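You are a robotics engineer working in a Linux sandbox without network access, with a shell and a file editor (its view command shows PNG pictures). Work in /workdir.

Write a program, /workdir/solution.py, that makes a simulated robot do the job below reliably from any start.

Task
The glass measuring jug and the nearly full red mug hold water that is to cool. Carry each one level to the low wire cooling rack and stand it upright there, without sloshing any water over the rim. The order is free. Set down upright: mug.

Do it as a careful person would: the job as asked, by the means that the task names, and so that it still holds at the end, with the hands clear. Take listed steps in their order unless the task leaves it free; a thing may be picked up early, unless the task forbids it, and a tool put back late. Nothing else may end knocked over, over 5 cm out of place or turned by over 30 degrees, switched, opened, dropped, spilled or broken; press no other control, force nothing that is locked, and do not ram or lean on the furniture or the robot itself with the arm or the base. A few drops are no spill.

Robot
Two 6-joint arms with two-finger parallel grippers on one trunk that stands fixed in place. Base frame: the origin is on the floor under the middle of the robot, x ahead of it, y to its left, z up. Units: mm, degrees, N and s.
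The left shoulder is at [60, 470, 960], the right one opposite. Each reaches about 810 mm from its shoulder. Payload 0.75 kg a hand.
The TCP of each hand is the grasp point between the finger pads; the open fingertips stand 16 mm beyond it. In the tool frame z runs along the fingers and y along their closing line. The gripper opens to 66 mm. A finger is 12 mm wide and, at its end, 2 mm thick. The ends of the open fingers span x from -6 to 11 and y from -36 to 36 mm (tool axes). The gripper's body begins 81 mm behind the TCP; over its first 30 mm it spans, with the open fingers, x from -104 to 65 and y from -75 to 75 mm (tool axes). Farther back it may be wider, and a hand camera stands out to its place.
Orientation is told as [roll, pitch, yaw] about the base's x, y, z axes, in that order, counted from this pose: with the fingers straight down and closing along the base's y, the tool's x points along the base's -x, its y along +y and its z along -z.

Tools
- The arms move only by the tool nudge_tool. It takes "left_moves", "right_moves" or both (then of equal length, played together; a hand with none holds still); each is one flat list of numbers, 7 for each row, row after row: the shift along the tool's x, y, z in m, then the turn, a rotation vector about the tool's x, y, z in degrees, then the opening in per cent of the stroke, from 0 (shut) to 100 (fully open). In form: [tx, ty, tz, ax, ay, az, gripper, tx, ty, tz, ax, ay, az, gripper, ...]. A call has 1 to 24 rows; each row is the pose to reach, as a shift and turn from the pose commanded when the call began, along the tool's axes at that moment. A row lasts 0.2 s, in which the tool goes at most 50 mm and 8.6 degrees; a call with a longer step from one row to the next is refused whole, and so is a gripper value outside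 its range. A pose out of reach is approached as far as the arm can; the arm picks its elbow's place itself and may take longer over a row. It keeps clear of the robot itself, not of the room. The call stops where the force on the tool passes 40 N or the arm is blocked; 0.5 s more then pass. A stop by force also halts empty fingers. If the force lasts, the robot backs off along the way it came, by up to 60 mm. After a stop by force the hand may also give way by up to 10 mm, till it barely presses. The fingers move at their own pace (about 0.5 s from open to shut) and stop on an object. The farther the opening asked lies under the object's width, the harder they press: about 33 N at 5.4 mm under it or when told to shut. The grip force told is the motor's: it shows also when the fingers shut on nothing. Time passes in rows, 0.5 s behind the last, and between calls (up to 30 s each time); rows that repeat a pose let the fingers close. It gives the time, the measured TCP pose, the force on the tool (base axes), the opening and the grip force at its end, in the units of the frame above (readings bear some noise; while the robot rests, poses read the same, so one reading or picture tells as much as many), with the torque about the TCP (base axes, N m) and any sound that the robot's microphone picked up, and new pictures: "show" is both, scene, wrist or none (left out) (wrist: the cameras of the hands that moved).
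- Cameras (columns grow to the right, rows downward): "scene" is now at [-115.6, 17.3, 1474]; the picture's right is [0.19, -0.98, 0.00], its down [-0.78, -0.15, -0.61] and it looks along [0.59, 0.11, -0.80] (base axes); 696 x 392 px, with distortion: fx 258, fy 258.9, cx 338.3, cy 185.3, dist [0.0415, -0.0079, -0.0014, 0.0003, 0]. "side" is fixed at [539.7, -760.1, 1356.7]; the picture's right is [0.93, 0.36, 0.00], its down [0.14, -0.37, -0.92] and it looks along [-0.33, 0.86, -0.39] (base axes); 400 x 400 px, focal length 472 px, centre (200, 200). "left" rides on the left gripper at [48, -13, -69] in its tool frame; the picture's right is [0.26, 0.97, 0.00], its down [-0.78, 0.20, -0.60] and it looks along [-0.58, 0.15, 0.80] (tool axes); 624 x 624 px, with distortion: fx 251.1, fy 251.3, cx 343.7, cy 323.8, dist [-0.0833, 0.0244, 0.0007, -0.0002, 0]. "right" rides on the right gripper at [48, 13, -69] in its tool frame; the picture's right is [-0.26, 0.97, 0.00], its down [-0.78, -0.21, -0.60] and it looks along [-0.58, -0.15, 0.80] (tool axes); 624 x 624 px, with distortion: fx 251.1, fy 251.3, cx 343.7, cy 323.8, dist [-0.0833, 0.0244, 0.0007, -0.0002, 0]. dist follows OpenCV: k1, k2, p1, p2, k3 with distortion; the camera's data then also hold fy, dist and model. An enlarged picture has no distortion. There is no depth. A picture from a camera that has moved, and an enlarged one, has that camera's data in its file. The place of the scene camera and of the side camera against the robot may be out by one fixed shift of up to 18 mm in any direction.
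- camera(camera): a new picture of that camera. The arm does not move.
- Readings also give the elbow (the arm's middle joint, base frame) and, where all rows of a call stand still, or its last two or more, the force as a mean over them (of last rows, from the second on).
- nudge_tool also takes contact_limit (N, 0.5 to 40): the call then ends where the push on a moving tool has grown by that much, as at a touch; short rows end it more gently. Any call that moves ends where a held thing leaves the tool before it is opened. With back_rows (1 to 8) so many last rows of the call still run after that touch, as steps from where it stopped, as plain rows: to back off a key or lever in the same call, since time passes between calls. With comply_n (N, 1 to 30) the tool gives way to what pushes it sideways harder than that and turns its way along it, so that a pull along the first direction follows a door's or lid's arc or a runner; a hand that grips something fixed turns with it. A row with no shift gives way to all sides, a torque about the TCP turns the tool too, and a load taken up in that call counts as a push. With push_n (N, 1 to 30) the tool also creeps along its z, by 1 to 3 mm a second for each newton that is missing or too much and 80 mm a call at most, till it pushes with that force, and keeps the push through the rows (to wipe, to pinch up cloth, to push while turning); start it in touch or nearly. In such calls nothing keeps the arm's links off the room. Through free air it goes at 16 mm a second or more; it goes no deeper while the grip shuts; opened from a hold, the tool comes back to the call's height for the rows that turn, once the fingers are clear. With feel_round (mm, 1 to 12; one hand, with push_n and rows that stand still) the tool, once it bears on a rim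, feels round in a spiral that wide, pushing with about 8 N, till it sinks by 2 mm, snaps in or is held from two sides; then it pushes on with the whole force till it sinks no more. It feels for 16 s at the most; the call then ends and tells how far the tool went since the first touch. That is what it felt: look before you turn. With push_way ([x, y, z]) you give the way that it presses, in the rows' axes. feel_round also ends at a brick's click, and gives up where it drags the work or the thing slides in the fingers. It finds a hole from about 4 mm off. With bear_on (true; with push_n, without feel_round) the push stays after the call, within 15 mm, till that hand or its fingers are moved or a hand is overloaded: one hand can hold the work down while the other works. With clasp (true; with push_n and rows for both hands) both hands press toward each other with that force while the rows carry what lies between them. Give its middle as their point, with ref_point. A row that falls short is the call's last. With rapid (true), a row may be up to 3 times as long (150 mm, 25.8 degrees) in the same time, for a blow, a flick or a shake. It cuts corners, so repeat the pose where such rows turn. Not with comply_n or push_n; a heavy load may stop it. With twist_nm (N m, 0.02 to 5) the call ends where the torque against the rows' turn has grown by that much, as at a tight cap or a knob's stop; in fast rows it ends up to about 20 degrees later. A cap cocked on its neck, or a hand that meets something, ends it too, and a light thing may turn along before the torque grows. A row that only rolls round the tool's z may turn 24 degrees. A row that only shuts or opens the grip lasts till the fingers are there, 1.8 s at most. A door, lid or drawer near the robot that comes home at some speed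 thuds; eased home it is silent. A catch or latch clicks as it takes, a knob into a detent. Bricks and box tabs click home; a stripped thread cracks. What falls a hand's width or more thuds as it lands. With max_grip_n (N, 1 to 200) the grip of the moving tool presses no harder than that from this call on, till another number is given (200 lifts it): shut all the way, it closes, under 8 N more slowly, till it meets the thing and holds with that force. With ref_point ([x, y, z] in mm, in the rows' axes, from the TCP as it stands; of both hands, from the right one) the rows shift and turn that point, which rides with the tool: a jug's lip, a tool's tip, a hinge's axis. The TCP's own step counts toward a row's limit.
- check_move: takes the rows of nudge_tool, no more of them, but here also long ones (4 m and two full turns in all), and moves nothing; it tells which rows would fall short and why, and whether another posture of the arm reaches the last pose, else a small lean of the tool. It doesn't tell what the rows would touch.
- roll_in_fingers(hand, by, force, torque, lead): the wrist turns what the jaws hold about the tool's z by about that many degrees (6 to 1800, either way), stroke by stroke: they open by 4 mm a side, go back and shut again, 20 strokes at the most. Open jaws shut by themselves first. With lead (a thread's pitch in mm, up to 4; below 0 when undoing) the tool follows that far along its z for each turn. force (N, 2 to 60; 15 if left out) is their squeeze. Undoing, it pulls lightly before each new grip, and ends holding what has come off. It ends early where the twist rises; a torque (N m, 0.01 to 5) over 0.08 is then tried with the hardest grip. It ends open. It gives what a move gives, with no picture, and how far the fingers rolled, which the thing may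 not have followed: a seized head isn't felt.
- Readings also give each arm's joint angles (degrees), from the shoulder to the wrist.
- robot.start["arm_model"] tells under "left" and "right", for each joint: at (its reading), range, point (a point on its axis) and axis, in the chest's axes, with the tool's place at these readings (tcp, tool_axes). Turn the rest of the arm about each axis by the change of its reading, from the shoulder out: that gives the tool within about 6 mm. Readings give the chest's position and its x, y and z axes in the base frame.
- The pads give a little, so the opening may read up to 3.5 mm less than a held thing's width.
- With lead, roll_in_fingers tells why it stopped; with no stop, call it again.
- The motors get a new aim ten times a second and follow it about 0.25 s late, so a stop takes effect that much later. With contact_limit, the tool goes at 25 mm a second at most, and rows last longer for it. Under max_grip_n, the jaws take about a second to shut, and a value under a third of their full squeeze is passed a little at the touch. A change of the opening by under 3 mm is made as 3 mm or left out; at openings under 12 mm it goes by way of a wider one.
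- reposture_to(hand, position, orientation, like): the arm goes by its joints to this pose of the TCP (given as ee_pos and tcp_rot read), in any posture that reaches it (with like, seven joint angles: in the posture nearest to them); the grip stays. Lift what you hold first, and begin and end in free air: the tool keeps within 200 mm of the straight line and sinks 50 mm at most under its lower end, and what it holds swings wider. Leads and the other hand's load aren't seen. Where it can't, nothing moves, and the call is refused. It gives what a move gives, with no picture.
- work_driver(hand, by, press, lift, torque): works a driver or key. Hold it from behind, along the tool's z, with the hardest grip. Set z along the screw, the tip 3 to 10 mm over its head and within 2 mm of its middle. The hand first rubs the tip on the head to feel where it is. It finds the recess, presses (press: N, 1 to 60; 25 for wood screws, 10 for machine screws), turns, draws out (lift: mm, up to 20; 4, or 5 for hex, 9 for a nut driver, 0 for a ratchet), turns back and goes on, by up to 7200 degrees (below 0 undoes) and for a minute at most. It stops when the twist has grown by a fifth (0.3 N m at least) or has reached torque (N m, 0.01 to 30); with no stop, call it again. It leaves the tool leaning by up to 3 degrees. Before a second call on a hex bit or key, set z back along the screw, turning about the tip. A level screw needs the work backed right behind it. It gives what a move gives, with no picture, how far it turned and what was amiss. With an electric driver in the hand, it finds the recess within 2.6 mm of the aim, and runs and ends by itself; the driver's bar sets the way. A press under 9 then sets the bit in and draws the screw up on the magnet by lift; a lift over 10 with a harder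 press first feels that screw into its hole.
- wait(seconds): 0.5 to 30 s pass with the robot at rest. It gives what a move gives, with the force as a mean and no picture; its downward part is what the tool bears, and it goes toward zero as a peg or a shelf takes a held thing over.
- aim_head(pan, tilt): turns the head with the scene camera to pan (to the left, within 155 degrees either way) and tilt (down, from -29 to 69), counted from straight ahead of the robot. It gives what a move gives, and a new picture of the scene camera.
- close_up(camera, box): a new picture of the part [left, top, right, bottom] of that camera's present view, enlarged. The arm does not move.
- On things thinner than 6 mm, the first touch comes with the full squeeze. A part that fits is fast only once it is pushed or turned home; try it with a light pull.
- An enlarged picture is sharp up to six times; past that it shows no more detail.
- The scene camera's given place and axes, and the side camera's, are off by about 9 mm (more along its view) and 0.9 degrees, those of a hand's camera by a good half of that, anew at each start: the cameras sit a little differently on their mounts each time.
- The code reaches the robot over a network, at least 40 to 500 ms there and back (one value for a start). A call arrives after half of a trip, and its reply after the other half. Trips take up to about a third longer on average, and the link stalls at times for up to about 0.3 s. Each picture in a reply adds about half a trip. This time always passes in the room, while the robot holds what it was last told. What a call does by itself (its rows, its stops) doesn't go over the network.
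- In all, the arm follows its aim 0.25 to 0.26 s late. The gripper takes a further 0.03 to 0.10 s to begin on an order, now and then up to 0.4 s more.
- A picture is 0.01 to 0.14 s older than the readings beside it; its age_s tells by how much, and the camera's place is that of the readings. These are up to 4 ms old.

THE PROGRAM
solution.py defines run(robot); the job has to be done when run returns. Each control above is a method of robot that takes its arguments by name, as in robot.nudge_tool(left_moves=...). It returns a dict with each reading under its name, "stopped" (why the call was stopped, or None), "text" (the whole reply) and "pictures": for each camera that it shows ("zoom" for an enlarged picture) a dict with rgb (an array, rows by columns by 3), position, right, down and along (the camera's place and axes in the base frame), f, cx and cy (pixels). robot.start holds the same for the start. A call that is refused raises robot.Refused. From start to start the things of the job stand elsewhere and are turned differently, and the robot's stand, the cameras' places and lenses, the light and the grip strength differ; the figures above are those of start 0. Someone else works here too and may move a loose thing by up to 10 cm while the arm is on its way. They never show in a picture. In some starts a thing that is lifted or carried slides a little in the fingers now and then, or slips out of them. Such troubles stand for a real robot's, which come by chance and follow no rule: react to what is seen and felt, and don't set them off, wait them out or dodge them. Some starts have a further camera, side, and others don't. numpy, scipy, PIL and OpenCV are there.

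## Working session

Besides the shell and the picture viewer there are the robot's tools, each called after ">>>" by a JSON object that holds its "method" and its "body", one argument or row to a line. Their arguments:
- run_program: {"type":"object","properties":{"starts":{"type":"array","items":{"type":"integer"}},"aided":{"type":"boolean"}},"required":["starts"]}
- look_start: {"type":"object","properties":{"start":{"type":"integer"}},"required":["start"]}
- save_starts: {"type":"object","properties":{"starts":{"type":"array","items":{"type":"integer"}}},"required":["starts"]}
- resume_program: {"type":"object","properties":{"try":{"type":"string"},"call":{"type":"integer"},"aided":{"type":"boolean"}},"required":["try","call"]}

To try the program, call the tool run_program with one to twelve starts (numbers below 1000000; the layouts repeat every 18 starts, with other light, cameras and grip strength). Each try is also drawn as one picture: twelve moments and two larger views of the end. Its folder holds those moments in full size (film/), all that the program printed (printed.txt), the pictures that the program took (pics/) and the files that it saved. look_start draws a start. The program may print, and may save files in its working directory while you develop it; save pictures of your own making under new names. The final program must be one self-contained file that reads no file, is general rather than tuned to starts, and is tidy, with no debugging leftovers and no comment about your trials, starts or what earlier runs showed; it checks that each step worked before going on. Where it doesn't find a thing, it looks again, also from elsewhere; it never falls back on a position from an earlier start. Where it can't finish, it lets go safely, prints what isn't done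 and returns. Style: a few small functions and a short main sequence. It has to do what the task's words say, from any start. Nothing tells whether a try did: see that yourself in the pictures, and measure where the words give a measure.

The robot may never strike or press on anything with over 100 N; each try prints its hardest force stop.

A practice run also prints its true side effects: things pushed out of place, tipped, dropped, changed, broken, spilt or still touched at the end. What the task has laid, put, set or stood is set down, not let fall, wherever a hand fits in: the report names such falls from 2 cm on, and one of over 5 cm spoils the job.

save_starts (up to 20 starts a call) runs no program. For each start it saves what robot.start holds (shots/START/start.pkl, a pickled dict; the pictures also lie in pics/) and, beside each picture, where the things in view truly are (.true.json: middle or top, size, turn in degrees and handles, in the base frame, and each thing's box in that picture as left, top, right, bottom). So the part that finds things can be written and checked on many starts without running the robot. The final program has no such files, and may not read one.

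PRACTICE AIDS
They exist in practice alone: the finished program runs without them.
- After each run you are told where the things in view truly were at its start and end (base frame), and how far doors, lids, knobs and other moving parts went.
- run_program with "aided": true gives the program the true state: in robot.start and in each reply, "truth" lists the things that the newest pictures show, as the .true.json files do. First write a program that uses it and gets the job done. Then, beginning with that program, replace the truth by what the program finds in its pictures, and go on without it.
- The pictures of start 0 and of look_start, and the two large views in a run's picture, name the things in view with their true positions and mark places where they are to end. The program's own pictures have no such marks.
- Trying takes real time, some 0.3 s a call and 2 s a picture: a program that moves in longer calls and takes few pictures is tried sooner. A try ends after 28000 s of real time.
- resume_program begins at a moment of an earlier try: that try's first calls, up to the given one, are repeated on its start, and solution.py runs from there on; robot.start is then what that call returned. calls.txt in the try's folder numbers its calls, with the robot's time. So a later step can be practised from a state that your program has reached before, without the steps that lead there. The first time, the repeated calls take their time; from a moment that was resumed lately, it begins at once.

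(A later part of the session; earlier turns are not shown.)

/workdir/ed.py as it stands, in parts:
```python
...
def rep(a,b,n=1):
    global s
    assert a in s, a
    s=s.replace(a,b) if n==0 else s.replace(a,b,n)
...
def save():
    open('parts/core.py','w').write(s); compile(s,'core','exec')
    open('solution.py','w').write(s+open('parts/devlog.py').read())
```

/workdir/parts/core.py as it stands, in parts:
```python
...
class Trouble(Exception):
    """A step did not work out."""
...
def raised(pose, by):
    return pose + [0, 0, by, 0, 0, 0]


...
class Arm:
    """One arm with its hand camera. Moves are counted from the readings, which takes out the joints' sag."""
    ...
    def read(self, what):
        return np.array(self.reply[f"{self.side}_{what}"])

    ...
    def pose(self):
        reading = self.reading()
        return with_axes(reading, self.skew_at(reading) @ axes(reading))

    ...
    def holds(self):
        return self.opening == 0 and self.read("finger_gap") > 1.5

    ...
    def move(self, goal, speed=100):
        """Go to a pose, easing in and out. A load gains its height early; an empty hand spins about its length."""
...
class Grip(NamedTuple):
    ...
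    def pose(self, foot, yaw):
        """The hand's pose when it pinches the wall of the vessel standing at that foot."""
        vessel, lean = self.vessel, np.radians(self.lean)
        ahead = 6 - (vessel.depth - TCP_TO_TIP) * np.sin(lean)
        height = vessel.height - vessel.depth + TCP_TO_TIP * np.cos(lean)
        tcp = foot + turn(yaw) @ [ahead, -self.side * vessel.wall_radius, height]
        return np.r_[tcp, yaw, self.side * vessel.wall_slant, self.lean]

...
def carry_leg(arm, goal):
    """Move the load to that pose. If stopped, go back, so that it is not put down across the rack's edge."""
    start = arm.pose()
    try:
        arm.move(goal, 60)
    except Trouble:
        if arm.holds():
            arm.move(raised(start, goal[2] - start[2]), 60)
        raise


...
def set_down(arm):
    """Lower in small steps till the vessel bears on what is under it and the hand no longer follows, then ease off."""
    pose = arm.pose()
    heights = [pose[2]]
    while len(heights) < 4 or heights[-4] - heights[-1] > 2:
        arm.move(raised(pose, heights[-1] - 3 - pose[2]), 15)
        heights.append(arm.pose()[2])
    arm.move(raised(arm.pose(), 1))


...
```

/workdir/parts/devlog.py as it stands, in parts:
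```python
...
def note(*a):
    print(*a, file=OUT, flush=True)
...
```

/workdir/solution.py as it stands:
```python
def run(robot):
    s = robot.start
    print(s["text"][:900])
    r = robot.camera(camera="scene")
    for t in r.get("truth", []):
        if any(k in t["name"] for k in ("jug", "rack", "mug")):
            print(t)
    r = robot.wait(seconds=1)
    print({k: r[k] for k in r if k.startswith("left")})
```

>>> {"method": "resume_program", "body": {
  "try": "021_start116",
  "call": 57,
  "aided": true
}}

```text
start 116: the program ran to its end; ended at 89 s after 2 calls; force stops 0; side effects: measuring jug is still touched; picture: runs/022_start116/film.png
truly, at the start (base frame, mm): glass measuring jug middle [517.0, 370.0, 965.0], turned 90.0 degrees; cooling rack top [435.0, 34.0, 928.0], turned -77.0 degrees; mug middle [510.0, -264.0, 957.0], turned -92.0 degrees; cooling rack middle [435.0, 34.0, 919.0], turned -77.0 degrees
truly, at the end (base frame, mm): glass measuring jug middle [466.0, 293.0, 976.0], turned 100.0 degrees; cooling rack top [435.0, 34.0, 928.0], turned -77.0 degrees; mug middle [510.0, -264.0, 957.0], turned -92.0 degrees; cooling rack middle [435.0, 34.0, 919.0], turned -77.0 degrees; steel mixer bowl middle [769.0, 566.0, 1029.0], turned -71.0 degrees; near left burner knob middle [671.0, -619.0, 926.0], turned to 0.0 degrees (shut 0.0, open 200.0)
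truly, parts that move: near left burner knob turns from 0 (shut) to 200 (open) degrees: 0 at the start, 0 to 0 on the way, 0 at the end; stand mixer whisk turns from 0 (shut) to 360 (open) degrees: 0 at the start, 0 to 0 on the way, 0 at the end; stand mixer speed dial turns from 0 (shut) to 180 (open) degrees: 0 at the start, 0 to 0 on the way, 0 at the end; stand mixer head turns from 0 (shut) to 58 (open) degrees: 58 at the start, 58 to 58 on the way, 58 at the end
taken
{'name': 'glass measuring jug', 'centre': [465.0, 293.0, 975.0], 'size': [176.0, 124.0, 111.0], 'yaw': 100.0, 'tilt': 1, 'foot_top_z': [919.0, 1031.0]}
{'name': 'cooling rack', 'top': [435.0, 34.0, 928.0], 'size': [380.0, 240.0], 'yaw': -77.0}
{'name': 'mug', 'centre': [510.0, -264.0, 957.0], 'size': [116.0, 78.0, 95.0], 'yaw': -92.0, 'tilt': 0, 'foot_top_z': [910.0, 1005.0], 'handles': [[509.0, -318.0, 965.0]]}
{'name': 'cooling rack', 'centre': [435.0, 34.0, 919.0], 'size': [400.0, 260.0, 18.0], 'yaw': -77.0, 'tilt': 0, 'foot_top_z': [910.0, 928.0]}
{'left_ee_pos': [408.5, 322.4, 1005.9], 'left_tcp_rot': [-9.3, 1.6, 81.7], 'left_contact_force': [2.8, -3.6, -13.6], 'left_mean force': [2.47, -2.41, -13.56], 'left_moment': [0.35, 0.4, 0.04], 'left_finger_gap': 4.7, 'left_grasp_force': 21.8, 'left_joint angles': [23.4, -1.5, 0.0, 102.7, -0.9, 69.4, 105.4], 'left_elbow': [106.9, 448.8, 1261.0]}
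```

>>> {"method": "resume_program", "body": {
  "try": "021_start116",
  "call": 58,
  "aided": true
}}

```text
start 116: the program ran to its end; ended at 91 s after 2 calls; force stops 1, the hardest at 40 N; side effects: measuring jug is still touched; picture: runs/023_start116/film.png
truly, at the start (base frame, mm): glass measuring jug middle [517.0, 370.0, 965.0], turned 90.0 degrees; cooling rack top [435.0, 34.0, 928.0], turned -77.0 degrees; mug middle [510.0, -264.0, 957.0], turned -92.0 degrees; cooling rack middle [435.0, 34.0, 919.0], turned -77.0 degrees
truly, at the end (base frame, mm): glass measuring jug middle [456.0, 280.0, 966.0], turned 97.0 degrees; cooling rack top [435.0, 34.0, 928.0], turned -77.0 degrees; mug middle [510.0, -264.0, 957.0], turned -92.0 degrees; cooling rack middle [435.0, 34.0, 919.0], turned -77.0 degrees; near left burner knob middle [671.0, -619.0, 926.0], turned to 0.0 degrees (shut 0.0, open 200.0)
truly, parts that move: near left burner knob turns from 0 (shut) to 200 (open) degrees: 0 at the start, 0 to 0 on the way, 0 at the end
time: 89.0
left_ee_pos: [400.3, 306.9, 1027.8]
left_tcp_rot: [-10.2, 2.3, 79.7]
left_contact_force: [-4.8, -0.2, 1.8]
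left_moment: [-0.03, 0.05, 0.03]
left_finger_gap: 17.6
left_grasp_force: 1.0
left_joint angles: [25.9, -3.1, 0.0, 100.4, -0.6, 72.2, 105.8]
left_elbow: [99.0, 451.1, 1263.2]
right_ee_pos: [303.2, -544.2, 1170.3]
right_tcp_rot: [1.5, -4.5, -0.2]
right_contact_force: [1.2, 0.0, -0.4]
right_moment: [0.01, -0.01, 0.01]
right_finger_gap: 65.9
right_grasp_force: 0.0
right_joint angles: [-19.2, -18.6, 0.0, 87.9, 3.0, 107.0, -18.1]
right_elbow: [23.0, -456.9, 1262.9]
left joints allow a turn about the tool's z of: [280.0, -70.0]
chest position: [-0.1, -0.1, 960.0]
chest axes: [[1.0, 0.0, 0.0], [0.0, 1.0, 0.0], [0.0, 0.0, 1.0]]
head pan, tilt: [2.0, 45.9]
stops so far: 1, the hardest at 40 N
stopped in row 5 (left hand): the force on the tool passed its limit at 40 N (the readings
{'name': 'glass measuring jug', 'centre': [450.0, 280.0, 967.0], 'size': [176.0, 124.0, 111.0], 'yaw': 98.0, 'tilt': 4, 'foot_top_z': [905.0, 1029.0]}
{'name': 'cooling rack', 'top': [435.0, 34.0, 928.0], 'size': [380.0, 240.0], 'yaw': -77.0}
{'name': 'mug', 'centre': [510.0, -264.0, 957.0], 'size': [116.0, 78.0, 95.0], 'yaw': -92.0, 'tilt': 0, 'foot_top_z': [910.0, 1005.0], 'handles': [[509.0, -318.0, 965.0]]}
{'name': 'cooling rack', 'centre': [435.0, 34.0, 919.0], 'size': [400.0, 260.0, 18.0], 'yaw': -77.0, 'tilt': 0, 'foot_top_z': [910.0, 928.0]}
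{'left_ee_pos': [400.4, 307.7, 1027.1], 'left_tcp_rot': [-10.1, 2.2, 79.7], 'left_contact_force': [-4.9, 0.4, 1.7], 'left_mean force': [-4.7, 0.67, 1.65], 'left_moment': [-0.05, -0.1, 0.03], 'left_finger_gap': 10.1, 'left_grasp_force': 1.2, 'left_joint angles': [25.8, -3.0, 0.0, 100.5, -0.6, 72.2, 105.7], 'left_elbow': [99.8, 450.9, 1263.0]}
```

>>> {"method": "resume_program", "body": {
  "try": "021_start116",
  "call": 59,
  "aided": true
}}

```text
start 116: the program ran to its end; ended at 92 s after 2 calls; force stops 1, the hardest at 40 N; side effects: measuring jug is still touched; picture: runs/024_start116/film.png
truly, at the start (base frame, mm): glass measuring jug middle [517.0, 370.0, 965.0], turned 90.0 degrees; cooling rack top [435.0, 34.0, 928.0], turned -77.0 degrees; mug middle [510.0, -264.0, 957.0], turned -92.0 degrees; cooling rack middle [435.0, 34.0, 919.0], turned -77.0 degrees
truly, at the end (base frame, mm): glass measuring jug middle [464.0, 283.0, 965.0], turned 94.0 degrees; cooling rack top [435.0, 34.0, 928.0], turned -77.0 degrees; mug middle [510.0, -264.0, 957.0], turned -92.0 degrees; cooling rack middle [435.0, 34.0, 919.0], turned -77.0 degrees; near left burner knob middle [671.0, -619.0, 926.0], turned to 0.0 degrees (shut 0.0, open 200.0); steel mixer bowl middle [769.0, 566.0, 1029.0], turned -71.0 degrees
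truly, parts that move: near left burner knob turns from 0 (shut) to 200 (open) degrees: 0 at the start, 0 to 0 on the way, 0 at the end
time: 90.2
left_ee_pos: [406.0, 314.9, 1025.3]
left_tcp_rot: [-9.2, 2.0, 81.0]
left_contact_force: [-16.8, -0.4, 0.4]
left_moment: [-0.02, -0.2, -0.03]
left_finger_gap: 3.5
left_grasp_force: 22.0
left_joint angles: [24.3, -2.0, 0.0, 99.6, -0.4, 73.0, 105.5]
left_elbow: [105.0, 450.1, 1262.2]
right_ee_pos: [303.2, -544.2, 1170.3]
right_tcp_rot: [1.5, -4.5, -0.2]
right_contact_force: [1.2, 0.1, -0.4]
right_moment: [0.01, -0.01, 0.01]
right_finger_gap: 65.9
right_grasp_force: 0.0
right_joint angles: [-19.2, -18.6, 0.0, 87.9, 3.0, 107.0, -18.1]
right_elbow: [23.0, -456.9, 1262.9]
left joints allow a turn about the tool's z of: [280.0, -70.0]
chest position: [-0.3, -0.3, 960.0]
chest axes: [[1.0, 0.0, 0.0002], [0.0, 1.0, 0.0002], [-0.0002, -0.0002, 1.0]]
head pan, tilt: [2.0, 45.9]
stops so far: 1, the hardest at 40 N
{'name': 'glass measuring jug', 'centre': [464.0, 283.0, 965.0], 'size': [176.0, 124.0, 111.0], 'yaw': 94.0, 'tilt': 0, 'foot_top_z': [910.0, 1021.0]}
{'name': 'cooling rack', 'top': [435.0, 34.0, 928.0], 'size': [380.0, 240.0], 'yaw': -77.0}
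{'name': 'mug', 'centre': [510.0, -264.0, 957.0], 'size': [116.0, 78.0, 95.0], 'yaw': -92.0, 'tilt': 0, 'foot_top_z': [910.0, 1005.0], 'handles': [[509.0, -318.0, 965.0]]}
{'name': 'cooling rack', 'centre': [435.0, 34.0, 919.0], 'size': [400.0, 260.0, 18.0], 'yaw': -77.0, 'tilt': 0, 'foot_top_z': [910.0, 928.0]}
{'left_ee_pos': [406.3, 315.0, 1025.3], 'left_tcp_rot': [-9.1, 2.0, 81.0], 'left_contact_force': [-14.7, -0.7, 1.4], 'left_mean force': [-15.4, -0.36, 0.86], 'left_moment': [-0.04, -0.19, -0.03], 'left_finger_gap': 3.5, 'left_grasp_force': 21.9, 'left_joint angles': [24.3, -1.9, 0.0, 99.5, -0.4, 73.1, 105.5], 'left_elbow': [105.0, 450.1, 1262.2]}
```

>>> {"method": "resume_program", "body": {
  "try": "021_start116",
  "call": 64,
  "aided": true
}}

```text
start 116: the program ran to its end; ended at 99 s after 2 calls; force stops 1, the hardest at 40 N; side effects: none; picture: runs/025_start116/film.png
truly, at the start (base frame, mm): glass measuring jug middle [517.0, 370.0, 965.0], turned 90.0 degrees; cooling rack top [435.0, 34.0, 928.0], turned -77.0 degrees; mug middle [510.0, -264.0, 957.0], turned -92.0 degrees; cooling rack middle [435.0, 34.0, 919.0], turned -77.0 degrees
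truly, at the end (base frame, mm): glass measuring jug middle [464.0, 283.0, 965.0], turned 94.0 degrees; cooling rack top [435.0, 34.0, 928.0], turned -77.0 degrees; mug middle [510.0, -264.0, 957.0], turned -92.0 degrees; cooling rack middle [435.0, 34.0, 919.0], turned -77.0 degrees; steel mixer bowl middle [769.0, 566.0, 1029.0], turned -71.0 degrees; near left burner knob middle [671.0, -619.0, 926.0], turned to 0.0 degrees (shut 0.0, open 200.0)
truly, parts that move: near left burner knob turns from 0 (shut) to 200 (open) degrees: 0 at the start, 0 to 0 on the way, 0 at the end
time: 96.7
left_ee_pos: [411.4, 322.6, 1017.1]
left_tcp_rot: [-8.6, 0.8, 82.0]
left_contact_force: [2.3, -2.7, 6.6]
left_mean force: [-2.38, -0.49, 4.62]
left_moment: [0.3, 0.39, 0.02]
left_finger_gap: 32.8
left_grasp_force: 0.1
left_joint angles: [23.5, -0.9, 0.0, 99.8, -1.5, 72.5, 105.8]
left_elbow: [109.9, 447.9, 1261.0]
right_ee_pos: [303.3, -544.1, 1170.3]
right_tcp_rot: [1.6, -4.4, -0.2]
right_contact_force: [0.3, 0.1, 0.9]
right_mean force: [-0.15, 0.24, 0.04]
right_moment: [-0.03, -0.01, -0.04]
right_finger_gap: 65.9
right_grasp_force: 0.0
right_joint angles: [-19.2, -18.6, 0.0, 87.9, 3.0, 107.0, -18.1]
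right_elbow: [23.0, -457.1, 1263.0]
left joints allow a turn about the tool's z of: [280.0, -70.0]
chest position: [-0.1, -0.1, 960.0]
chest axes: [[1.0, 0.0, 0.0], [0.0, 1.0, 0.0], [0.0, 0.0, 1.0]]
head pan, tilt: [2.0, 45.9]
stops so far: 1, the hardest at 40 N
{'name': 'glass measuring jug', 'centre': [464.0, 283.0, 965.0], 'size': [176.0, 124.0, 111.0], 'yaw': 94.0, 'tilt': 0, 'foot_top_z': [910.0, 1021.0]}
{'name': 'cooling rack', 'top': [435.0, 34.0, 928.0], 'size': [380.0, 240.0], 'yaw': -77.0}
{'name': 'mug', 'centre': [510.0, -264.0, 957.0], 'size': [116.0, 78.0, 95.0], 'yaw': -92.0, 'tilt': 0, 'foot_top_z': [910.0, 1005.0], 'handles': [[509.0, -318.0, 965.0]]}
{'name': 'cooling rack', 'centre': [435.0, 34.0, 919.0], 'size': [400.0, 260.0, 18.0], 'yaw': -77.0, 'tilt': 0, 'foot_top_z': [910.0, 928.0]}
{'left_ee_pos': [411.3, 322.8, 1016.7], 'left_tcp_rot': [-8.6, 0.8, 82.0], 'left_contact_force': [1.6, -1.6, 5.5], 'left_mean force': [2.02, -2.01, 5.64], 'left_moment': [0.27, 0.3, -0.02], 'left_finger_gap': 32.8, 'left_grasp_force': 0.0, 'left_joint angles': [23.5, -0.9, 0.0, 99.9, -1.5, 72.5, 105.8], 'left_elbow': [109.9, 447.9, 1261.0]}
```

>>> {"method": "resume_program", "body": {
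  "try": "021_start116",
  "call": 29,
  "aided": true
}}

```text
start 116: the program ran to its end; ended at 49 s after 2 calls; force stops 0; side effects: glass measuring jug was let fall 3 cm into its place; picture: runs/026_start116/film.png
truly, at the start (base frame, mm): glass measuring jug middle [517.0, 370.0, 965.0], turned 90.0 degrees; cooling rack top [435.0, 34.0, 928.0], turned -77.0 degrees; mug middle [510.0, -264.0, 957.0], turned -92.0 degrees; cooling rack middle [435.0, 34.0, 919.0], turned -77.0 degrees
truly, at the end (base frame, mm): glass measuring jug middle [464.0, 292.0, 965.0], turned 99.0 degrees; cooling rack top [435.0, 34.0, 928.0], turned -77.0 degrees; mug middle [510.0, -264.0, 957.0], turned -92.0 degrees; cooling rack middle [435.0, 34.0, 919.0], turned -77.0 degrees; near left burner knob middle [671.0, -619.0, 926.0], turned to 0.0 degrees (shut 0.0, open 200.0)
truly, parts that move: near left burner knob turns from 0 (shut) to 200 (open) degrees: 0 at the start, 0 to 0 on the way, 0 at the end; stand mixer whisk turns from 0 (shut) to 360 (open) degrees: 0 at the start, 0 to 0 on the way, 0 at the end; stand mixer speed dial turns from 0 (shut) to 180 (open) degrees: 0 at the start, 0 to 0 on the way, 0 at the end; stand mixer head turns from 0 (shut) to 58 (open) degrees: 58 at the start, 58 to 58 on the way, 58 at the end
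time: 46.7
left_ee_pos: [389.8, 287.4, 1042.9]
left_tcp_rot: [-11.2, 2.4, 71.2]
left_contact_force: [1.6, -1.7, 3.0]
left_moment: [0.06, 0.37, 0.01]
left_finger_gap: 0.0
left_grasp_force: 17.3
left_joint angles: [28.7, -4.1, 0.0, 98.8, 0.5, 73.8, 100.0]
left_elbow: [93.0, 452.1, 1263.2]
right_ee_pos: [303.5, -543.8, 1170.6]
right_tcp_rot: [1.5, -4.6, -0.1]
right_contact_force: [1.5, 1.2, -0.8]
right_moment: [-0.07, -0.16, -0.03]
right_finger_gap: 65.9
right_grasp_force: 0.0
right_joint angles: [-19.1, -18.7, 0.0, 87.9, 3.0, 106.9, -18.1]
right_elbow: [23.0, -456.9, 1262.9]
left joints allow a turn about the tool's z of: [270.0, -70.0]
chest position: [-0.1, -0.1, 960.0]
chest axes: [[1.0, 0.0, 0.0], [0.0, 1.0, 0.0], [0.0, 0.0, 1.0]]
head pan, tilt: [2.0, 45.9]
stopped in row 11 (left hand): the held thing left the tool; the commanded pose is now the measured one
{'name': 'glass measuring jug', 'centre': [464.0, 292.0, 965.0], 'size': [176.0, 124.0, 111.0], 'yaw': 99.0, 'tilt': 0, 'foot_top_z': [910.0, 1021.0]}
{'name': 'cooling rack', 'top': [435.0, 34.0, 928.0], 'size': [380.0, 240.0], 'yaw': -77.0}
{'name': 'mug', 'centre': [510.0, -264.0, 957.0], 'size': [116.0, 78.0, 95.0], 'yaw': -92.0, 'tilt': 0, 'foot_top_z': [910.0, 1005.0], 'handles': [[509.0, -318.0, 965.0]]}
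{'name': 'cooling rack', 'centre': [435.0, 34.0, 919.0], 'size': [400.0, 260.0, 18.0], 'yaw': -77.0, 'tilt': 0, 'foot_top_z': [910.0, 928.0]}
{'left_ee_pos': [389.9, 287.4, 1042.7], 'left_tcp_rot': [-11.2, 2.4, 71.2], 'left_contact_force': [1.1, -1.1, 2.3], 'left_mean force': [1.39, -1.07, 2.36], 'left_moment': [0.06, 0.31, 0.02], 'left_finger_gap': 0.0, 'left_grasp_force': 17.2, 'left_joint angles': [28.7, -4.1, 0.0, 98.8, 0.5, 73.8, 100.0], 'left_elbow': [93.0, 452.1, 1263.2]}
```

```bash
cd /workdir && cat ed.py && python3 - <<'E'
from ed import *
rep('''    """Move the load to that pose. If stopped, go back, so that it is not put down across the rack's edge."""''',
    '''    """Move the load to that pose. If stopped with a firm hold, go back, so as not to put it across the rack's edge."""''')
rep('''        if arm.holds():
            arm.move(raised(start''','''        if arm.holds() and arm.read("grasp_force") > 8:
            arm.move(raised(start''')
rep('''    while len(heights) < 4 or heights[-4] - heights[-1] > 2:''','''    while arm.holds() and (len(heights) < 4 or heights[-4] - heights[-1] > 2):''')
save()
E
cat > parts/inject_edge.py <<'E'

_play = Arm.play
DONE = []
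def play(self, aims, openings):
    st = [f.name for f in traceback.extract_stack()]
    if not DONE and 'carry_leg' in st and self.side == 'left' and aims[-1][2] - self.aim[2] > 10 and len(aims) > 12:
        DONE.append(1)
        share = 0.28 + 0.22 * (abs(sum(self.robot.start['left_ee_pos'])) * 7.3 % 1)
        k = int(share * len(aims))
        note('INJECT at row', k, 'of', len(aims))
        _play(self, aims[:k + 4], [0] * k + [35, 35, 0, 0])
        raise Trouble('injected drop')
    _play(self, aims, openings)
Arm.play = play
E
cat parts/core.py parts/devlog.py parts/inject_edge.py > solution.py; diff final_v1.py parts/core.py
```

```text
s=open('parts/core.py').read()
def rep(a,b,n=1):
    global s
    assert a in s, a
    s=s.replace(a,b) if n==0 else s.replace(a,b,n)
def between(a,b,new):
    global s
    i=s.index(a); j=s.index(b,i) if b else len(s); s=s[:i]+new+s[j:]
def save():
    open('parts/core.py','w').write(s); compile(s,'core','exec')
    open('solution.py','w').write(s+open('parts/devlog.py').read())
567c567
<     """Move the load to that pose. If stopped, go back, so that it is not put down across the rack's edge."""
---
>     """Move the load to that pose. If stopped with a firm hold, go back, so as not to put it across the rack's edge."""
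572c572
<         if arm.holds():
---
>         if arm.holds() and arm.read("grasp_force") > 8:
606c606
<     while len(heights) < 4 or heights[-4] - heights[-1] > 2:
---
>     while arm.holds() and (len(heights) < 4 or heights[-4] - heights[-1] > 2):
```

>>> {"method": "run_program", "body": {
  "starts": [100,101,102,103,104,105,106,107],
  "aided": true
}}

```text
start 100: the program ran to its end; ended at 178 s after 121 calls; force stops 0; side effects: none; picture: runs/027_start100/film.png
truly, at the start (base frame, mm): glass measuring jug middle [446.0, 437.0, 965.0], turned 74.0 degrees; cooling rack top [400.0, 50.0, 928.0], turned -90.0 degrees; mug middle [490.0, -307.0, 957.0], turned -84.0 degrees; cooling rack middle [400.0, 50.0, 919.0], turned -90.0 degrees
truly, at the end (base frame, mm): glass measuring jug middle [358.0, 154.0, 983.0], turned 61.0 degrees; cooling rack top [400.0, 50.0, 928.0], turned -90.0 degrees; mug middle [369.0, -58.0, 975.0], turned -84.0 degrees; clear bowl cover middle [710.0, 591.0, 1142.0], turned -90.0 degrees; near left burner knob middle [621.0, -619.0, 926.0], turned to 0.0 degrees (shut 0.0, open 200.0); stand mixer whisk middle [710.0, 597.0, 1314.0], turned to 0.0 degrees (shut 0.0, open 360.0); steel mixer bowl middle [718.0, 566.0, 1029.0], turned -71.0 degrees
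truly, parts that move: stand mixer whisk turns from 0 (shut) to 360 (open) degrees: 0 at the start, 0 to 0 on the way, 0 at the end; near left burner knob turns from 0 (shut) to 200 (open) degrees: 0 at the start, 0 to 0 on the way, 0 at the end; stand mixer speed dial turns from 0 (shut) to 180 (open) degrees: 0 at the start, 0 to 0 on the way, 0 at the end; stand mixer head turns from 0 (shut) to 58 (open) degrees: 58 at the start, 58 to 58 on the way, 58 at the end; near right burner knob turns from 0 (shut) to 200 (open) degrees: 0 at the start, 0 to 0 on the way, 0 at the end
transfer: injected drop

start 101: the program ran to its end; ended at 201 s after 118 calls; force stops 0; side effects: none; picture: runs/027_start101/film.png
truly, at the start (base frame, mm): glass measuring jug middle [446.0, 316.0, 965.0], turned 82.0 degrees; cooling rack top [394.0, -42.0, 928.0], turned -74.0 degrees; mug middle [311.0, -346.0, 957.0], turned -86.0 degrees; cooling rack middle [394.0, -42.0, 919.0], turned -74.0 degrees
truly, at the end (base frame, mm): glass measuring jug middle [324.0, 33.0, 983.0], turned 70.0 degrees; cooling rack top [394.0, -42.0, 928.0], turned -74.0 degrees; mug middle [391.0, -172.0, 975.0], turned -83.0 degrees; stand mixer speed dial middle [655.0, 712.0, 1080.0], turned to 0.0 degrees (shut 0.0, open 180.0); clear bowl cover middle [710.0, 491.0, 1142.0], turned -90.0 degrees; milk pan middle [710.0, -515.0, 973.0], turned 45.0 degrees; stand mixer whisk middle [710.0, 497.0, 1314.0], turned to 0.0 degrees (shut 0.0, open 360.0); near left burner knob middle [621.0, -719.0, 926.0], turned to 0.0 degrees (shut 0.0, open 200.0); steel mixer bowl middle [719.0, 466.0, 1029.0], turned -71.0 degrees
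truly, parts that move: stand mixer speed dial turns from 0 (shut) to 180 (open) degrees: 0 at the start, 0 to 0 on the way, 0 at the end; stand mixer whisk turns from 0 (shut) to 360 (open) degrees: 0 at the start, 0 to 0 on the way, 0 at the end; near left burner knob turns from 0 (shut) to 200 (open) degrees: 0 at the start, 0 to 0 on the way, 0 at the end; stand mixer head turns from 0 (shut) to 58 (open) degrees: 58 at the start, 58 to 58 on the way, 58 at the end
transfer: injected drop

start 102: the program ran to its end; ended at 256 s after 132 calls; force stops 0; side effects: none; picture: runs/027_start102/film.png
truly, at the start (base frame, mm): glass measuring jug middle [398.0, 459.0, 965.0], turned -13.0 degrees; cooling rack top [397.0, -25.0, 928.0], turned 85.0 degrees; mug middle [363.0, -299.0, 957.0], turned 9.0 degrees; cooling rack middle [397.0, -25.0, 919.0], turned 85.0 degrees
truly, at the end (base frame, mm): glass measuring jug middle [381.0, 91.0, 983.0], turned -117.0 degrees; cooling rack top [397.0, -27.0, 928.0], turned 85.0 degrees; mug middle [368.0, -119.0, 975.0], turned 10.0 degrees; clear bowl cover middle [710.0, 541.0, 1142.0], turned -90.0 degrees; near left burner knob middle [621.0, -669.0, 926.0], turned to 0.0 degrees (shut 0.0, open 200.0); stand mixer speed dial middle [655.0, 762.0, 1080.0], turned to 0.0 degrees (shut 0.0, open 180.0); stand mixer whisk middle [710.0, 547.0, 1314.0], turned to 0.0 degrees (shut 0.0, open 360.0); milk pan middle [710.0, -465.0, 973.0], turned 45.0 degrees; steel mixer bowl middle [719.0, 516.0, 1029.0], turned -71.0 degrees
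truly, parts that move: stand mixer speed dial turns from 0 (shut) to 180 (open) degrees: 0 at the start, 0 to 0 on the way, 0 at the end; near left burner knob turns from 0 (shut) to 200 (open) degrees: 0 at the start, 0 to 0 on the way, 0 at the end; stand mixer whisk turns from 0 (shut) to 360 (open) degrees: 0 at the start, 0 to 0 on the way, 0 at the end
transfer: injected drop

start 103: the program ran to its end; ended at 194 s after 125 calls; force stops 0; side effects: none; picture: runs/027_start103/film.png
truly, at the start (base frame, mm): glass measuring jug middle [425.0, 399.0, 965.0], turned 107.0 degrees; cooling rack top [383.0, 66.0, 928.0], turned 97.0 degrees; mug middle [310.0, -273.0, 957.0], turned -56.0 degrees; cooling rack middle [383.0, 66.0, 919.0], turned 97.0 degrees
truly, at the end (base frame, mm): glass measuring jug middle [318.0, 140.0, 983.0], turned 62.0 degrees; cooling rack top [383.0, 63.0, 928.0], turned 96.0 degrees; mug middle [359.0, -74.0, 975.0], turned -61.0 degrees; clear bowl cover middle [710.0, 591.0, 1142.0], turned -90.0 degrees; near left burner knob middle [621.0, -619.0, 926.0], turned to 0.0 degrees (shut 0.0, open 200.0); stand mixer whisk middle [710.0, 597.0, 1314.0], turned to 0.0 degrees (shut 0.0, open 360.0); steel mixer bowl middle [718.0, 566.0, 1029.0], turned -71.0 degrees; milk pan middle [710.0, -415.0, 973.0], turned 45.0 degrees
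truly, parts that move: near left burner knob turns from 0 (shut) to 200 (open) degrees: 0 at the start, 0 to 0 on the way, 0 at the end; stand mixer whisk turns from 0 (shut) to 360 (open) degrees: 0 at the start, 0 to 0 on the way, 0 at the end; stand mixer speed dial turns from 0 (shut) to 180 (open) degrees: 0 at the start, 0 to 0 on the way, 0 at the end
transfer: injected drop

start 104: the program ran to its end; ended at 284 s after 137 calls; force stops 0; side effects: none; picture: runs/027_start104/film.png
truly, at the start (base frame, mm): glass measuring jug middle [437.0, 417.0, 965.0], turned 34.0 degrees; cooling rack top [450.0, 50.0, 928.0], turned -90.0 degrees; mug middle [388.0, -315.0, 957.0], turned -174.0 degrees; cooling rack middle [450.0, 50.0, 919.0], turned -90.0 degrees
truly, at the end (base frame, mm): glass measuring jug middle [382.0, 119.0, 983.0], turned 34.0 degrees; cooling rack top [450.0, 18.0, 928.0], turned -88.0 degrees; mug middle [387.0, -77.0, 975.0], turned -174.0 degrees
truly, parts that move: stand mixer whisk turns from 0 (shut) to 360 (open) degrees: 0 at the start, 0 to 0 on the way, 0 at the end; stand mixer speed dial turns from 0 (shut) to 180 (open) degrees: 0 at the start, 0 to 0 on the way, 0 at the end; near left burner knob turns from 0 (shut) to 200 (open) degrees: 0 at the start, 0 to 0 on the way, 0 at the end
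transfer: injected drop

start 105: the program ran to its end; ended at 227 s after 131 calls; force stops 0; side effects: none; picture: runs/027_start105/film.png
truly, at the start (base frame, mm): glass measuring jug middle [457.0, 381.0, 965.0], turned -123.0 degrees; cooling rack top [450.0, 50.0, 928.0], turned -90.0 degrees; mug middle [417.0, -279.0, 957.0], turned -69.0 degrees; cooling rack middle [450.0, 50.0, 919.0], turned -90.0 degrees
truly, at the end (base frame, mm): glass measuring jug middle [420.0, 160.0, 983.0], turned -166.0 degrees; cooling rack top [450.0, 50.0, 928.0], turned -90.0 degrees; mug middle [415.0, -77.0, 975.0], turned -69.0 degrees
truly, parts that move: near left burner knob turns from 0 (shut) to 200 (open) degrees: 0 at the start, 0 to 0 on the way, 0 at the end; stand mixer whisk turns from 0 (shut) to 360 (open) degrees: 0 at the start, 0 to 0 on the way, 0 at the end
transfer: injected drop

start 106: the program ran to its end; ended at 212 s after 122 calls; force stops 0; side effects: spilled 4 ml or g; something was spilt; picture: runs/027_start106/film.png
truly, at the start (base frame, mm): glass measuring jug middle [350.0, 535.0, 965.0], turned -78.0 degrees; cooling rack top [400.0, 140.0, 928.0], turned 73.0 degrees; mug middle [308.0, -159.0, 957.0], turned 175.0 degrees; cooling rack middle [400.0, 140.0, 919.0], turned 73.0 degrees; near left burner knob middle [621.0, -569.0, 926.0], turned to 0.0 degrees (shut 0.0, open 200.0); milk pan middle [710.0, -365.0, 973.0], turned 45.0 degrees
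truly, at the end (base frame, mm): glass measuring jug middle [388.0, 252.0, 983.0], turned -108.0 degrees; cooling rack top [410.0, 143.0, 928.0], turned 76.0 degrees; mug middle [306.0, 29.0, 975.0], turned -164.0 degrees; near left burner knob middle [621.0, -569.0, 926.0], turned to 0.0 degrees (shut 0.0, open 200.0); clear bowl cover middle [710.0, 641.0, 1142.0], turned -90.0 degrees; stand mixer whisk middle [710.0, 647.0, 1314.0], turned to 0.0 degrees (shut 0.0, open 360.0); steel mixer bowl middle [718.0, 616.0, 1029.0], turned -71.0 degrees
truly, parts that move: near left burner knob turns from 0 (shut) to 200 (open) degrees: 0 at the start, 0 to 0 on the way, 0 at the end; stand mixer whisk turns from 0 (shut) to 360 (open) degrees: 0 at the start, 0 to 0 on the way, 0 at the end
transfer: injected drop

start 107: the program ran to its end; ended at 201 s after 130 calls; force stops 0; side effects: none; picture: runs/027_start107/film.png
truly, at the start (base frame, mm): glass measuring jug middle [550.0, 345.0, 965.0], turned -111.0 degrees; cooling rack top [468.0, -15.0, 928.0], turned -92.0 degrees; mug middle [455.0, -329.0, 957.0], turned 27.0 degrees; cooling rack middle [468.0, -15.0, 919.0], turned -92.0 degrees
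truly, at the end (base frame, mm): glass measuring jug middle [450.0, 113.0, 983.0], turned -119.0 degrees; cooling rack top [468.0, -15.0, 928.0], turned -92.0 degrees; mug middle [435.0, -91.0, 975.0], turned 76.0 degrees
truly, parts that move: stand mixer whisk turns from 0 (shut) to 360 (open) degrees: 0 at the start, 0 to 0 on the way, 0 at the end; stand mixer speed dial turns from 0 (shut) to 180 (open) degrees: 0 at the start, 0 to 0 on the way, 0 at the end; stand mixer head turns from 0 (shut) to 58 (open) degrees: 58 at the start, 58 to 58 on the way, 58 at the end
transfer: injected drop
```

```bash
cd /workdir && cp parts/core.py solution.py; for s in 100 101 102 103 104 105 106 107; do echo == $s; grep -A12 INJECT runs/027_start$s/notes.txt | grep -E "INJECT|^#" | cut -c1-200 | head -4; done; echo; grep -n "" runs/027_start106/notes.txt | sed -n '/INJECT/,$p' | cut -c1-190 | head -150
```

```text
== 100
INJECT at row 5 of 16
#34 52s l carry>carry_leg>move [ 333.7  260.3 1042.6] j [-12 108  68 102] |F| 13 Fz -5 gap 0.0  [409. 284. 965.] 64.0 tilt 0
#35 54s l let_go>settle>move [ 333.7  258.4 1072.7] j [-13 103  73 103] |F| 9 Fz -9 gap 0.0  [409. 284. 965.] 64.0 tilt 0
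#37 57s l attempt>park>move [ 308.7  275.9 1109.6] j [-18 101  80 103] |F| 8 Fz -8 gap 0.0  [409. 284. 965.] 64.0 tilt 0
== 101
INJECT at row 8 of 21
#33 56s l carry>carry_leg>move [ 320.9  173.  1041.5] j [-2 97 70 98] |F| 14 Fz -5 gap 0.0  [398. 202. 965.] 129.0 tilt 0
#34 58s l let_go>settle>move [ 321.7  171.2 1071.4] j [-2 91 76 99] |F| 7 Fz -7 gap 0.0  [398. 202. 965.] 129.0 tilt 0
#36 62s l attempt>park>move [ 300.7  193.  1110.3] j [ -7  90  82 100] |F| 8 Fz -7 gap 0.0  [398. 202. 965.] 129.0 tilt 0
== 102
INJECT at row 5 of 15
#39 74s l carry>carry_leg>move [ 336.4  157.2 1043.2] j [  0  94  68 116] |F| 15 Fz -0 gap 4.4  [400. 154. 984.] -103.0 tilt 1
#40 77s l carry>carry_leg>move [ 331.1  241.4 1031.1] j [ -9 107  67 133] |F| 18 Fz 1 gap 4.2  [394. 251. 969.] -82.0 tilt 12
#41 79s l attempt>set_down>move [ 330.6  241.9 1030.7] j [-10 108  67 134] |F| 15 Fz 10 gap 4.0  [394. 251. 969.] -82.0 tilt 12
== 103
INJECT at row 6 of 17
#30 51s l carry>carry_leg>move [ 303.4  244.  1038.5] j [-15 111  67 110] |F| 11 Fz 0 gap 3.9  [352. 213. 985.] 60.0 tilt 4
#31 54s l carry>carry_leg>move [ 333.3  344.6 1025. ] j [-19 117  68 101] |F| 11 Fz 0 gap 3.5  [386. 309. 977.] 70.0 tilt 13
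#32 55s l attempt>set_down>move [ 332.6  345.  1024.4] j [-19 118  67 101] |F| 16 Fz 13 gap 3.5  [385. 310. 977.] 70.0 tilt 14
== 104
INJECT at row 5 of 17
#32 70s l carry>carry_leg>move [ 387.6  307.6 1033.1] j [  -7  104   69 -126] |F| 15 Fz -6 gap 4.2  [415. 252. 968.] 40.0 tilt 7
#33 73s l carry>carry_leg>move [ 407.2  392.9 1027.3] j [  -8  106   69 -148] |F| 13 Fz -2 gap 3.6  [425. 329. 968.] 36.0 tilt 4
#34 74s l attempt>set_down>move [ 407.4  393.6 1027.2] j [  -7  106   69 -148] |F| 18 Fz 17 gap 3.6  [425. 329. 968.] 36.0 tilt 4
== 105
INJECT at row 8 of 17
#31 52s l carry>carry_leg>move [ 357.1  216.  1042.1] j [ -4 100  67 100] |F| 14 Fz 0 gap 4.6  [432. 192. 987.] -164.0 tilt 4
#32 56s l carry>carry_leg>move [ 387.1  353.3 1028.9] j [ -9 108  70  74] |F| 8 Fz -0 gap 4.6  [454. 321. 969.] -166.0 tilt 9
#33 57s l attempt>set_down>move [ 386.   353.7 1028.1] j [ -9 108  70  74] |F| 14 Fz 10 gap 4.3  [453. 322. 970.] -166.0 tilt 9
== 106
INJECT at row 6 of 18
#29 49s l carry>carry_leg>move [ 324.9  329.8 1029.6] j [-19 116  69 100] |F| 12 Fz -0 gap 3.6  [391. 324. 986.] -110.0 tilt 7
#30 52s l carry>carry_leg>move [ 305.7  439.6 1020.5] j [-27 124  73  79] |F| 14 Fz 0 gap 3.8  [370. 443. 975.] -104.0 tilt 6
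#31 53s l attempt>set_down>move [ 304.2  439.5 1018.4] j [-27 125  73  79] |F| 8 Fz -0 gap 3.8  [368. 443. 972.] -104.0 tilt 6
== 107
INJECT at row 7 of 18
#32 52s l carry>carry_leg>move [ 417.3  175.8 1042.4] j [ 11  79  76 101] |F| 23 Fz -11 gap 4.8  [477. 159. 985.] -119.0 tilt 4
#33 55s l carry>carry_leg>move [ 468.9  287.3 1027.3] j [11 81 78 81] |F| 23 Fz -14 gap 4.8  [524. 264. 968.] -121.0 tilt 8
#34 56s l attempt>set_down>move [ 468.8  287.7 1026.7] j [11 82 78 80] |F| 6 Fz 6 gap 4.8  [524. 264. 968.] -121.0 tilt 8

30:INJECT at row 6 of 18
31:#29 49s l carry>carry_leg>move [ 324.9  329.8 1029.6] j [-19 116  69 100] |F| 12 Fz -0 gap 3.6  [391. 324. 986.] -110.0 tilt 7
32:#30 52s l carry>carry_leg>move [ 305.7  439.6 1020.5] j [-27 124  73  79] |F| 14 Fz 0 gap 3.8  [370. 443. 975.] -104.0 tilt 6
33:#31 53s l attempt>set_down>move [ 304.2  439.5 1018.4] j [-27 125  73  79] |F| 8 Fz -0 gap 3.8  [368. 443. 972.] -104.0 tilt 6
34:#32 55s l attempt>set_down>move [ 305.5  439.9 1015.1] j [-26 125  72  79] |F| 2 Fz 1 gap 3.8  [370. 444. 969.] -104.0 tilt 6
35:#33 56s l attempt>set_down>move [ 305.8  439.9 1013.7] j [-26 125  72  79] |F| 9 Fz 9 gap 3.8  [369. 444. 968.] -103.0 tilt 6
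36:#34 57s l attempt>set_down>move [ 306.3  439.5 1013.8] j [-26 125  72  79] |F| 18 Fz 18 gap 3.8  [370. 444. 968.] -103.0 tilt 6
37:#35 59s l attempt>set_down>move [ 306.6  438.7 1013.4] j [-26 126  71  78] |F| 19 Fz 18 gap 3.9  [370. 443. 968.] -103.0 tilt 6
38:#36 60s l attempt>set_down>move [ 306.6  438.6 1013.4] j [-26 126  71  78] |F| 8 Fz 2 gap 3.8  [370. 443. 968.] -103.0 tilt 6
39:#37 62s l attempt>let_go>fingers [ 308.   438.4 1013.8] j [-26 126  71  78] |F| 7 Fz -0 gap 32.9  [369. 438. 965.] -108.0 tilt 0
40:#38 65s l let_go>settle>move [ 307.8  438.4 1069.7] j [-27 116  81  80] |F| 9 Fz -8 gap 32.9  [369. 438. 965.] -108.0 tilt 0
41:    fit_outline [361.2 418.6 907. ] d [ 53.4 -19.8 -13. ] c 0.94
42:    find_yaw 68
43:#40 69s l attempt>park>move [ 278.1  443.1 1110.3] j [-32 111  91  80] |F| 9 Fz -8 gap 32.9  [369. 438. 965.] -108.0 tilt 0
44:#41 74s l park>settle>move [ 301.1  540.1 1173.3] j [-20  88 106 -17] |F| 15 Fz -12 gap 65.8  [369. 438. 965.] -108.0 tilt 0
45:    find_rack kept
46:    match_vessel jug [358.8 386.7 910. ] 72 0.85
47:    match_vessel mug [ 321.1 -172.3  910. ] 168 0.95
48:    choose_grip -1 lean 8 yaw 75 goal [386.6 232.4 928. ] stretch 315 393
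49:#48 84s l inspect>look_down>move [ 361.6  462.7 1153.1] j [ -6  82 110  68] |F| 14 Fz -9 gap 65.8  [369. 438. 965.] -108.0 tilt 0
50:    fit_outline [361.  419.4 909.2] d [-0.2  0.8  2.2] c 0.98
51:    find_yaw 68
52:    choose_grip -1 lean 8 yaw 75 goal [386.6 232.4 928. ] stretch 317 393
53:#50 88s l inspect>look_down>move [ 367.8  486.9 1135.7] j [ -4  84 108  63] |F| 6 Fz 6 gap 65.8  [369. 438. 965.] -108.0 tilt 0
54:#52 90s l inspect>look_down>move [ 354.8  438.4 1080.2] j [-10 101  94  66] |F| 15 Fz 6 gap 65.8  [369. 438. 965.] -108.0 tilt 0
55:    fit_outline [-0.2  0.  -0.4] d [-0.2  0.  -0.4] c 0.78
56:    find_up [-0.1 -0. ]
57:    fit_outline [362.6 419.  910.2] d [ 1.6 -0.4  1. ] c 0.98
58:#55 95s l pinch>settle>move [ 307.4  435.2 1057.5] j [-27 117  80  72] |F| 14 Fz 7 gap 65.8  [369. 438. 965.] -108.0 tilt 0
59:    fit_outline [361.  418.6 909.4] d [-1.6 -0.4 -0.8] c 0.92
60:#57 97s l pinch>settle>move [ 305.5  435.5 1029.8] j [-27 122  75  71] |F| 7 Fz 7 gap 65.8  [369. 438. 965.] -108.0 tilt 0
61:    fit_outline [362.8 418.  906.8] d [ 1.8 -0.6 -2.6] c 0.84
62:#59 100s l pinch>settle>move [308.  435.7 995.5] j [-25 128  68  70] |F| 8 Fz 8 gap 65.8  [369. 438. 965.] -108.0 tilt 0
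63:#60 103s l transfer>pinch>fingers [307.5 435.  994.1] j [-25 128  68  69] |F| 5 Fz 2 gap 5.0  [368. 440. 967.] -106.0 tilt 2
64:    fit_outline [365.8 418.6 906.4] d [ 3.   0.6 -0.4] c 0.60
65:#62 106s l carry>settle>move [ 307.6  435.6 1002.5] j [-25 126  71  70] |F| 16 Fz -16 gap 4.8  [368. 441. 975.] -106.0 tilt 2
66:    find_rack kept
67:    fit_outline [364.1 420.  916.8] d [-1.8  0.8 12. ] c 0.69
68:#65 111s l carry>carry_leg>move [ 328.   252.  1020.6] j [ -9 109  68 108] |F| 17 Fz -10 gap 4.8  [389. 252. 994.] -108.0 tilt 2
69:    find_rack kept
70:#67 114s l attempt>set_down>move [ 328.7  251.5 1019. ] j [ -9 109  67 108] |F| 2 Fz 1 gap 4.6  [390. 251. 992.] -108.0 tilt 3
71:#68 115s l attempt>set_down>move [ 328.8  251.3 1016.7] j [ -9 109  67 108] |F| 3 Fz -2 gap 4.6  [389. 251. 990.] -108.0 tilt 2
72:#69 116s l attempt>set_down>move [ 327.1  252.7 1012.5] j [ -9 110  67 108] |F| 11 Fz -2 gap 4.6  [388. 252. 985.] -108.0 tilt 2
73:#70 118s l attempt>set_down>move [ 329.4  251.1 1011.4] j [ -9 111  65 108] |F| 12 Fz 8 gap 4.6  [390. 251. 985.] -108.0 tilt 3
74:#71 119s l attempt>set_down>move [ 329.3  251.2 1011.3] j [ -9 111  65 108] |F| 5 Fz 5 gap 4.6  [390. 250. 985.] -108.0 tilt 3
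75:#72 120s l attempt>set_down>move [ 329.   251.2 1011.2] j [ -9 111  65 108] |F| 14 Fz 13 gap 4.5  [390. 250. 986.] -109.0 tilt 4
76:#73 122s l attempt>set_down>move [ 328.7  251.1 1011.3] j [ -9 111  65 108] |F| 3 Fz 2 gap 4.5  [390. 249. 986.] -109.0 tilt 4
77:#74 124s l attempt>let_go>fingers [ 328.8  252.  1011.2] j [ -9 111  65 108] |F| 9 Fz -6 gap 32.9  [388. 252. 983.] -108.0 tilt 0
78:#75 127s l let_go>settle>move [ 329.3  251.  1070.4] j [-10 101  76 109] |F| 9 Fz -8 gap 32.9  [388. 252. 983.] -108.0 tilt 0
79:    fit_outline [380.3 237.4 925.2] d [ 51.  -13.6   5.2] c 0.73
80:    find_yaw 68
81:#77 131s l attempt>park>move [ 304.8  270.  1110.1] j [-16  98  84 109] |F| 8 Fz -8 gap 32.9  [388. 252. 983.] -108.0 tilt 0
82:#78 135s l park>settle>move [ 301.3  541.3 1175.8] j [-19  87 107 -17] |F| 15 Fz -12 gap 65.8  [388. 252. 983.] -108.0 tilt 0
83:    find_rack kept
84:    match_vessel jug [385.7 210.6 928. ] 72 0.85
85:    match_vessel mug [ 321.1 -172.3  910. ] 168 0.95
86:    choose_grip -1 lean 24 yaw 184 goal [321.8  32.6 928. ] stretch 377 527
87:#85 146s r inspect>look_down>move [ 288.  -315.8 1151.8] j [-22  95  93 -77] |F| 15 Fz -10 gap 66.0  [ 308. -159.  957.] 175.0 tilt 0
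88:#86 151s r inspect>look_down>move [ 282.1 -184.7 1137.5] j [  -8   87   87 -123] |F| 16 Fz -9 gap 66.0  [ 308. -159.  957.] 175.0 tilt 0
89:    fit_outline [ 312.5 -155.5  907.8] d [-8.6 16.8 -2.2] c 0.86
90:    find_yaw 172
91:    choose_grip -1 lean 24 yaw 191 goal [321.8  32.6 928. ] stretch 380 527
92:#88 156s r inspect>look_down>move [ 245.9 -178.9 1117.4] j [ -13   96   81 -124] |F| 17 Fz 9 gap 66.0  [ 308. -159.  957.] 175.0 tilt 0
93:#90 158s r inspect>look_down>move [ 299.2 -168.7 1063.6] j [  -7  100   69 -129] |F| 7 Fz 7 gap 66.0  [ 308. -159.  957.] 175.0 tilt 0
94:    fit_outline [-1.4 -4.2 -5.8] d [-1.4 -4.2 -5.8] c 0.75
95:    find_up [ 1.6 -2.3]
96:    fit_outline [ 319.7 -158.5  913.2] d [ 7.2 -3.   5.4] c 0.92
97:#93 164s r pinch>settle>move [ 321.5 -195.8 1041.5] j [  -9  107   61 -134] |F| 16 Fz 5 gap 66.0  [ 308. -159.  957.] 175.0 tilt 0
98:    fit_outline [ 321.3 -159.5  915. ] d [ 1.6 -1.   1.8] c 0.79
99:#95 166s r pinch>settle>move [ 322.7 -197.1 1020.8] j [  -9  111   57 -133] |F| 8 Fz 7 gap 66.0  [ 308. -159.  957.] 175.0 tilt 0
100:    fit_outline [ 321.5 -160.1  914.6] d [ 0.2 -0.6 -0.4] c 0.76
101:#97 168s r pinch>settle>move [ 323.5 -197.6 1006.6] j [  -8  113   54 -133] |F| 7 Fz 7 gap 66.0  [ 308. -159.  957.] 175.0 tilt 0
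102:#98 171s r transfer>pinch>fingers [ 324.2 -198.8 1004.9] j [  -8  113   54 -133] |F| 8 Fz 8 gap 5.4  [ 308. -160.  958.] 175.0 tilt 1
103:    fit_outline [ 322.1 -162.1  915.4] d [ 0.6 -2.   0.8] c 0.58
104:#100 173s r carry>settle>move [ 323.5 -199.4 1011.3] j [  -8  112   56 -133] |F| 15 Fz -15 gap 5.4  [ 308. -161.  964.] 175.0 tilt 1
105:#101 175s r carry>settle>move [ 324.9 -198.2 1014.7] j [  -8  111   56 -133] |F| 13 Fz -12 gap 5.4  [ 309. -160.  967.] 175.0 tilt 1
106:    find_rack kept
107:    fit_outline [ 322.8 -161.3  925.2] d [ 0.   0.2 10. ] c 0.58
108:#104 177s r carry>carry_leg>move [ 325.1 -184.8 1019.3] j [  -7  109   56 -134] |F| 17 Fz -10 gap 5.4  [ 309. -147.  972.] 176.0 tilt 1
109:    find_rack kept
110:    fit_outline [ 322.2 -147.8  929.8] d [ 0.4  0.4 10. ] c 0.58
111:#107 183s r carry>carry_leg>move [ 338.7    0.5 1027.4] j [  22   68   66 -148] |F| 28 Fz -12 gap 5.4  [308.  29. 978.] -164.0 tilt 1
112:    find_rack kept
113:#109 185s r attempt>set_down>move [ 338.5    1.4 1025.6] j [  22   68   66 -148] |F| 9 Fz 5 gap 5.4  [308.  29. 976.] -164.0 tilt 1
114:#110 187s r attempt>set_down>move [ 338.6    1.7 1025.6] j [  22   68   65 -148] |F| 13 Fz 4 gap 5.4  [308.  30. 976.] -164.0 tilt 1
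115:#111 188s r attempt>set_down>move [ 338.4    1.  1025.5] j [  21   69   64 -148] |F| 24 Fz 9 gap 5.4  [308.  29. 976.] -164.0 tilt 1
116:#112 189s r attempt>set_down>move [ 337.7   -0.1 1025.9] j [  21   69   65 -148] |F| 20 Fz -13 gap 5.4  [307.  28. 976.] -164.0 tilt 1
117:#113 191s r attempt>let_go>fingers [ 338.3    1.5 1027.2] j [  21   69   64 -147] |F| 11 Fz 0 gap 32.5  [306.  29. 975.] -164.0 tilt 0
118:#114 193s r let_go>settle>move [ 338.     1.2 1056. ] j [  21   64   70 -148] |F| 24 Fz -10 gap 32.5  [306.  29. 975.] -164.0 tilt 0
119:    fit_outline [320.6  34.4 934.8] d [-17.4  33.2  14.8] c 0.72
120:    find_yaw 200
121:#116 198s r attempt>park>move [ 325.   -22.5 1104.9] j [  17   61   78 -149] |F| 9 Fz -9 gap 32.5  [306.  29. 975.] -164.0 tilt 0
122:#117 203s r park>settle>move [ 310.3 -299.6 1155.3] j [-17  91  92 -67] |F| 16 Fz 8 gap 65.5  [306.  29. 975.] -164.0 tilt 0
123:#118 209s r park>settle>move [ 299.  -544.2 1188.3] j [-18  84 109 -19] |F| 17 Fz -14 gap 65.5  [306.  29. 975.] -164.0 tilt 0
124:    find_rack kept
125:    match_vessel jug [385.7 210.6 928. ] 72 0.85
126:    match_vessel mug [321.   14.9 928. ] 176 0.96
```

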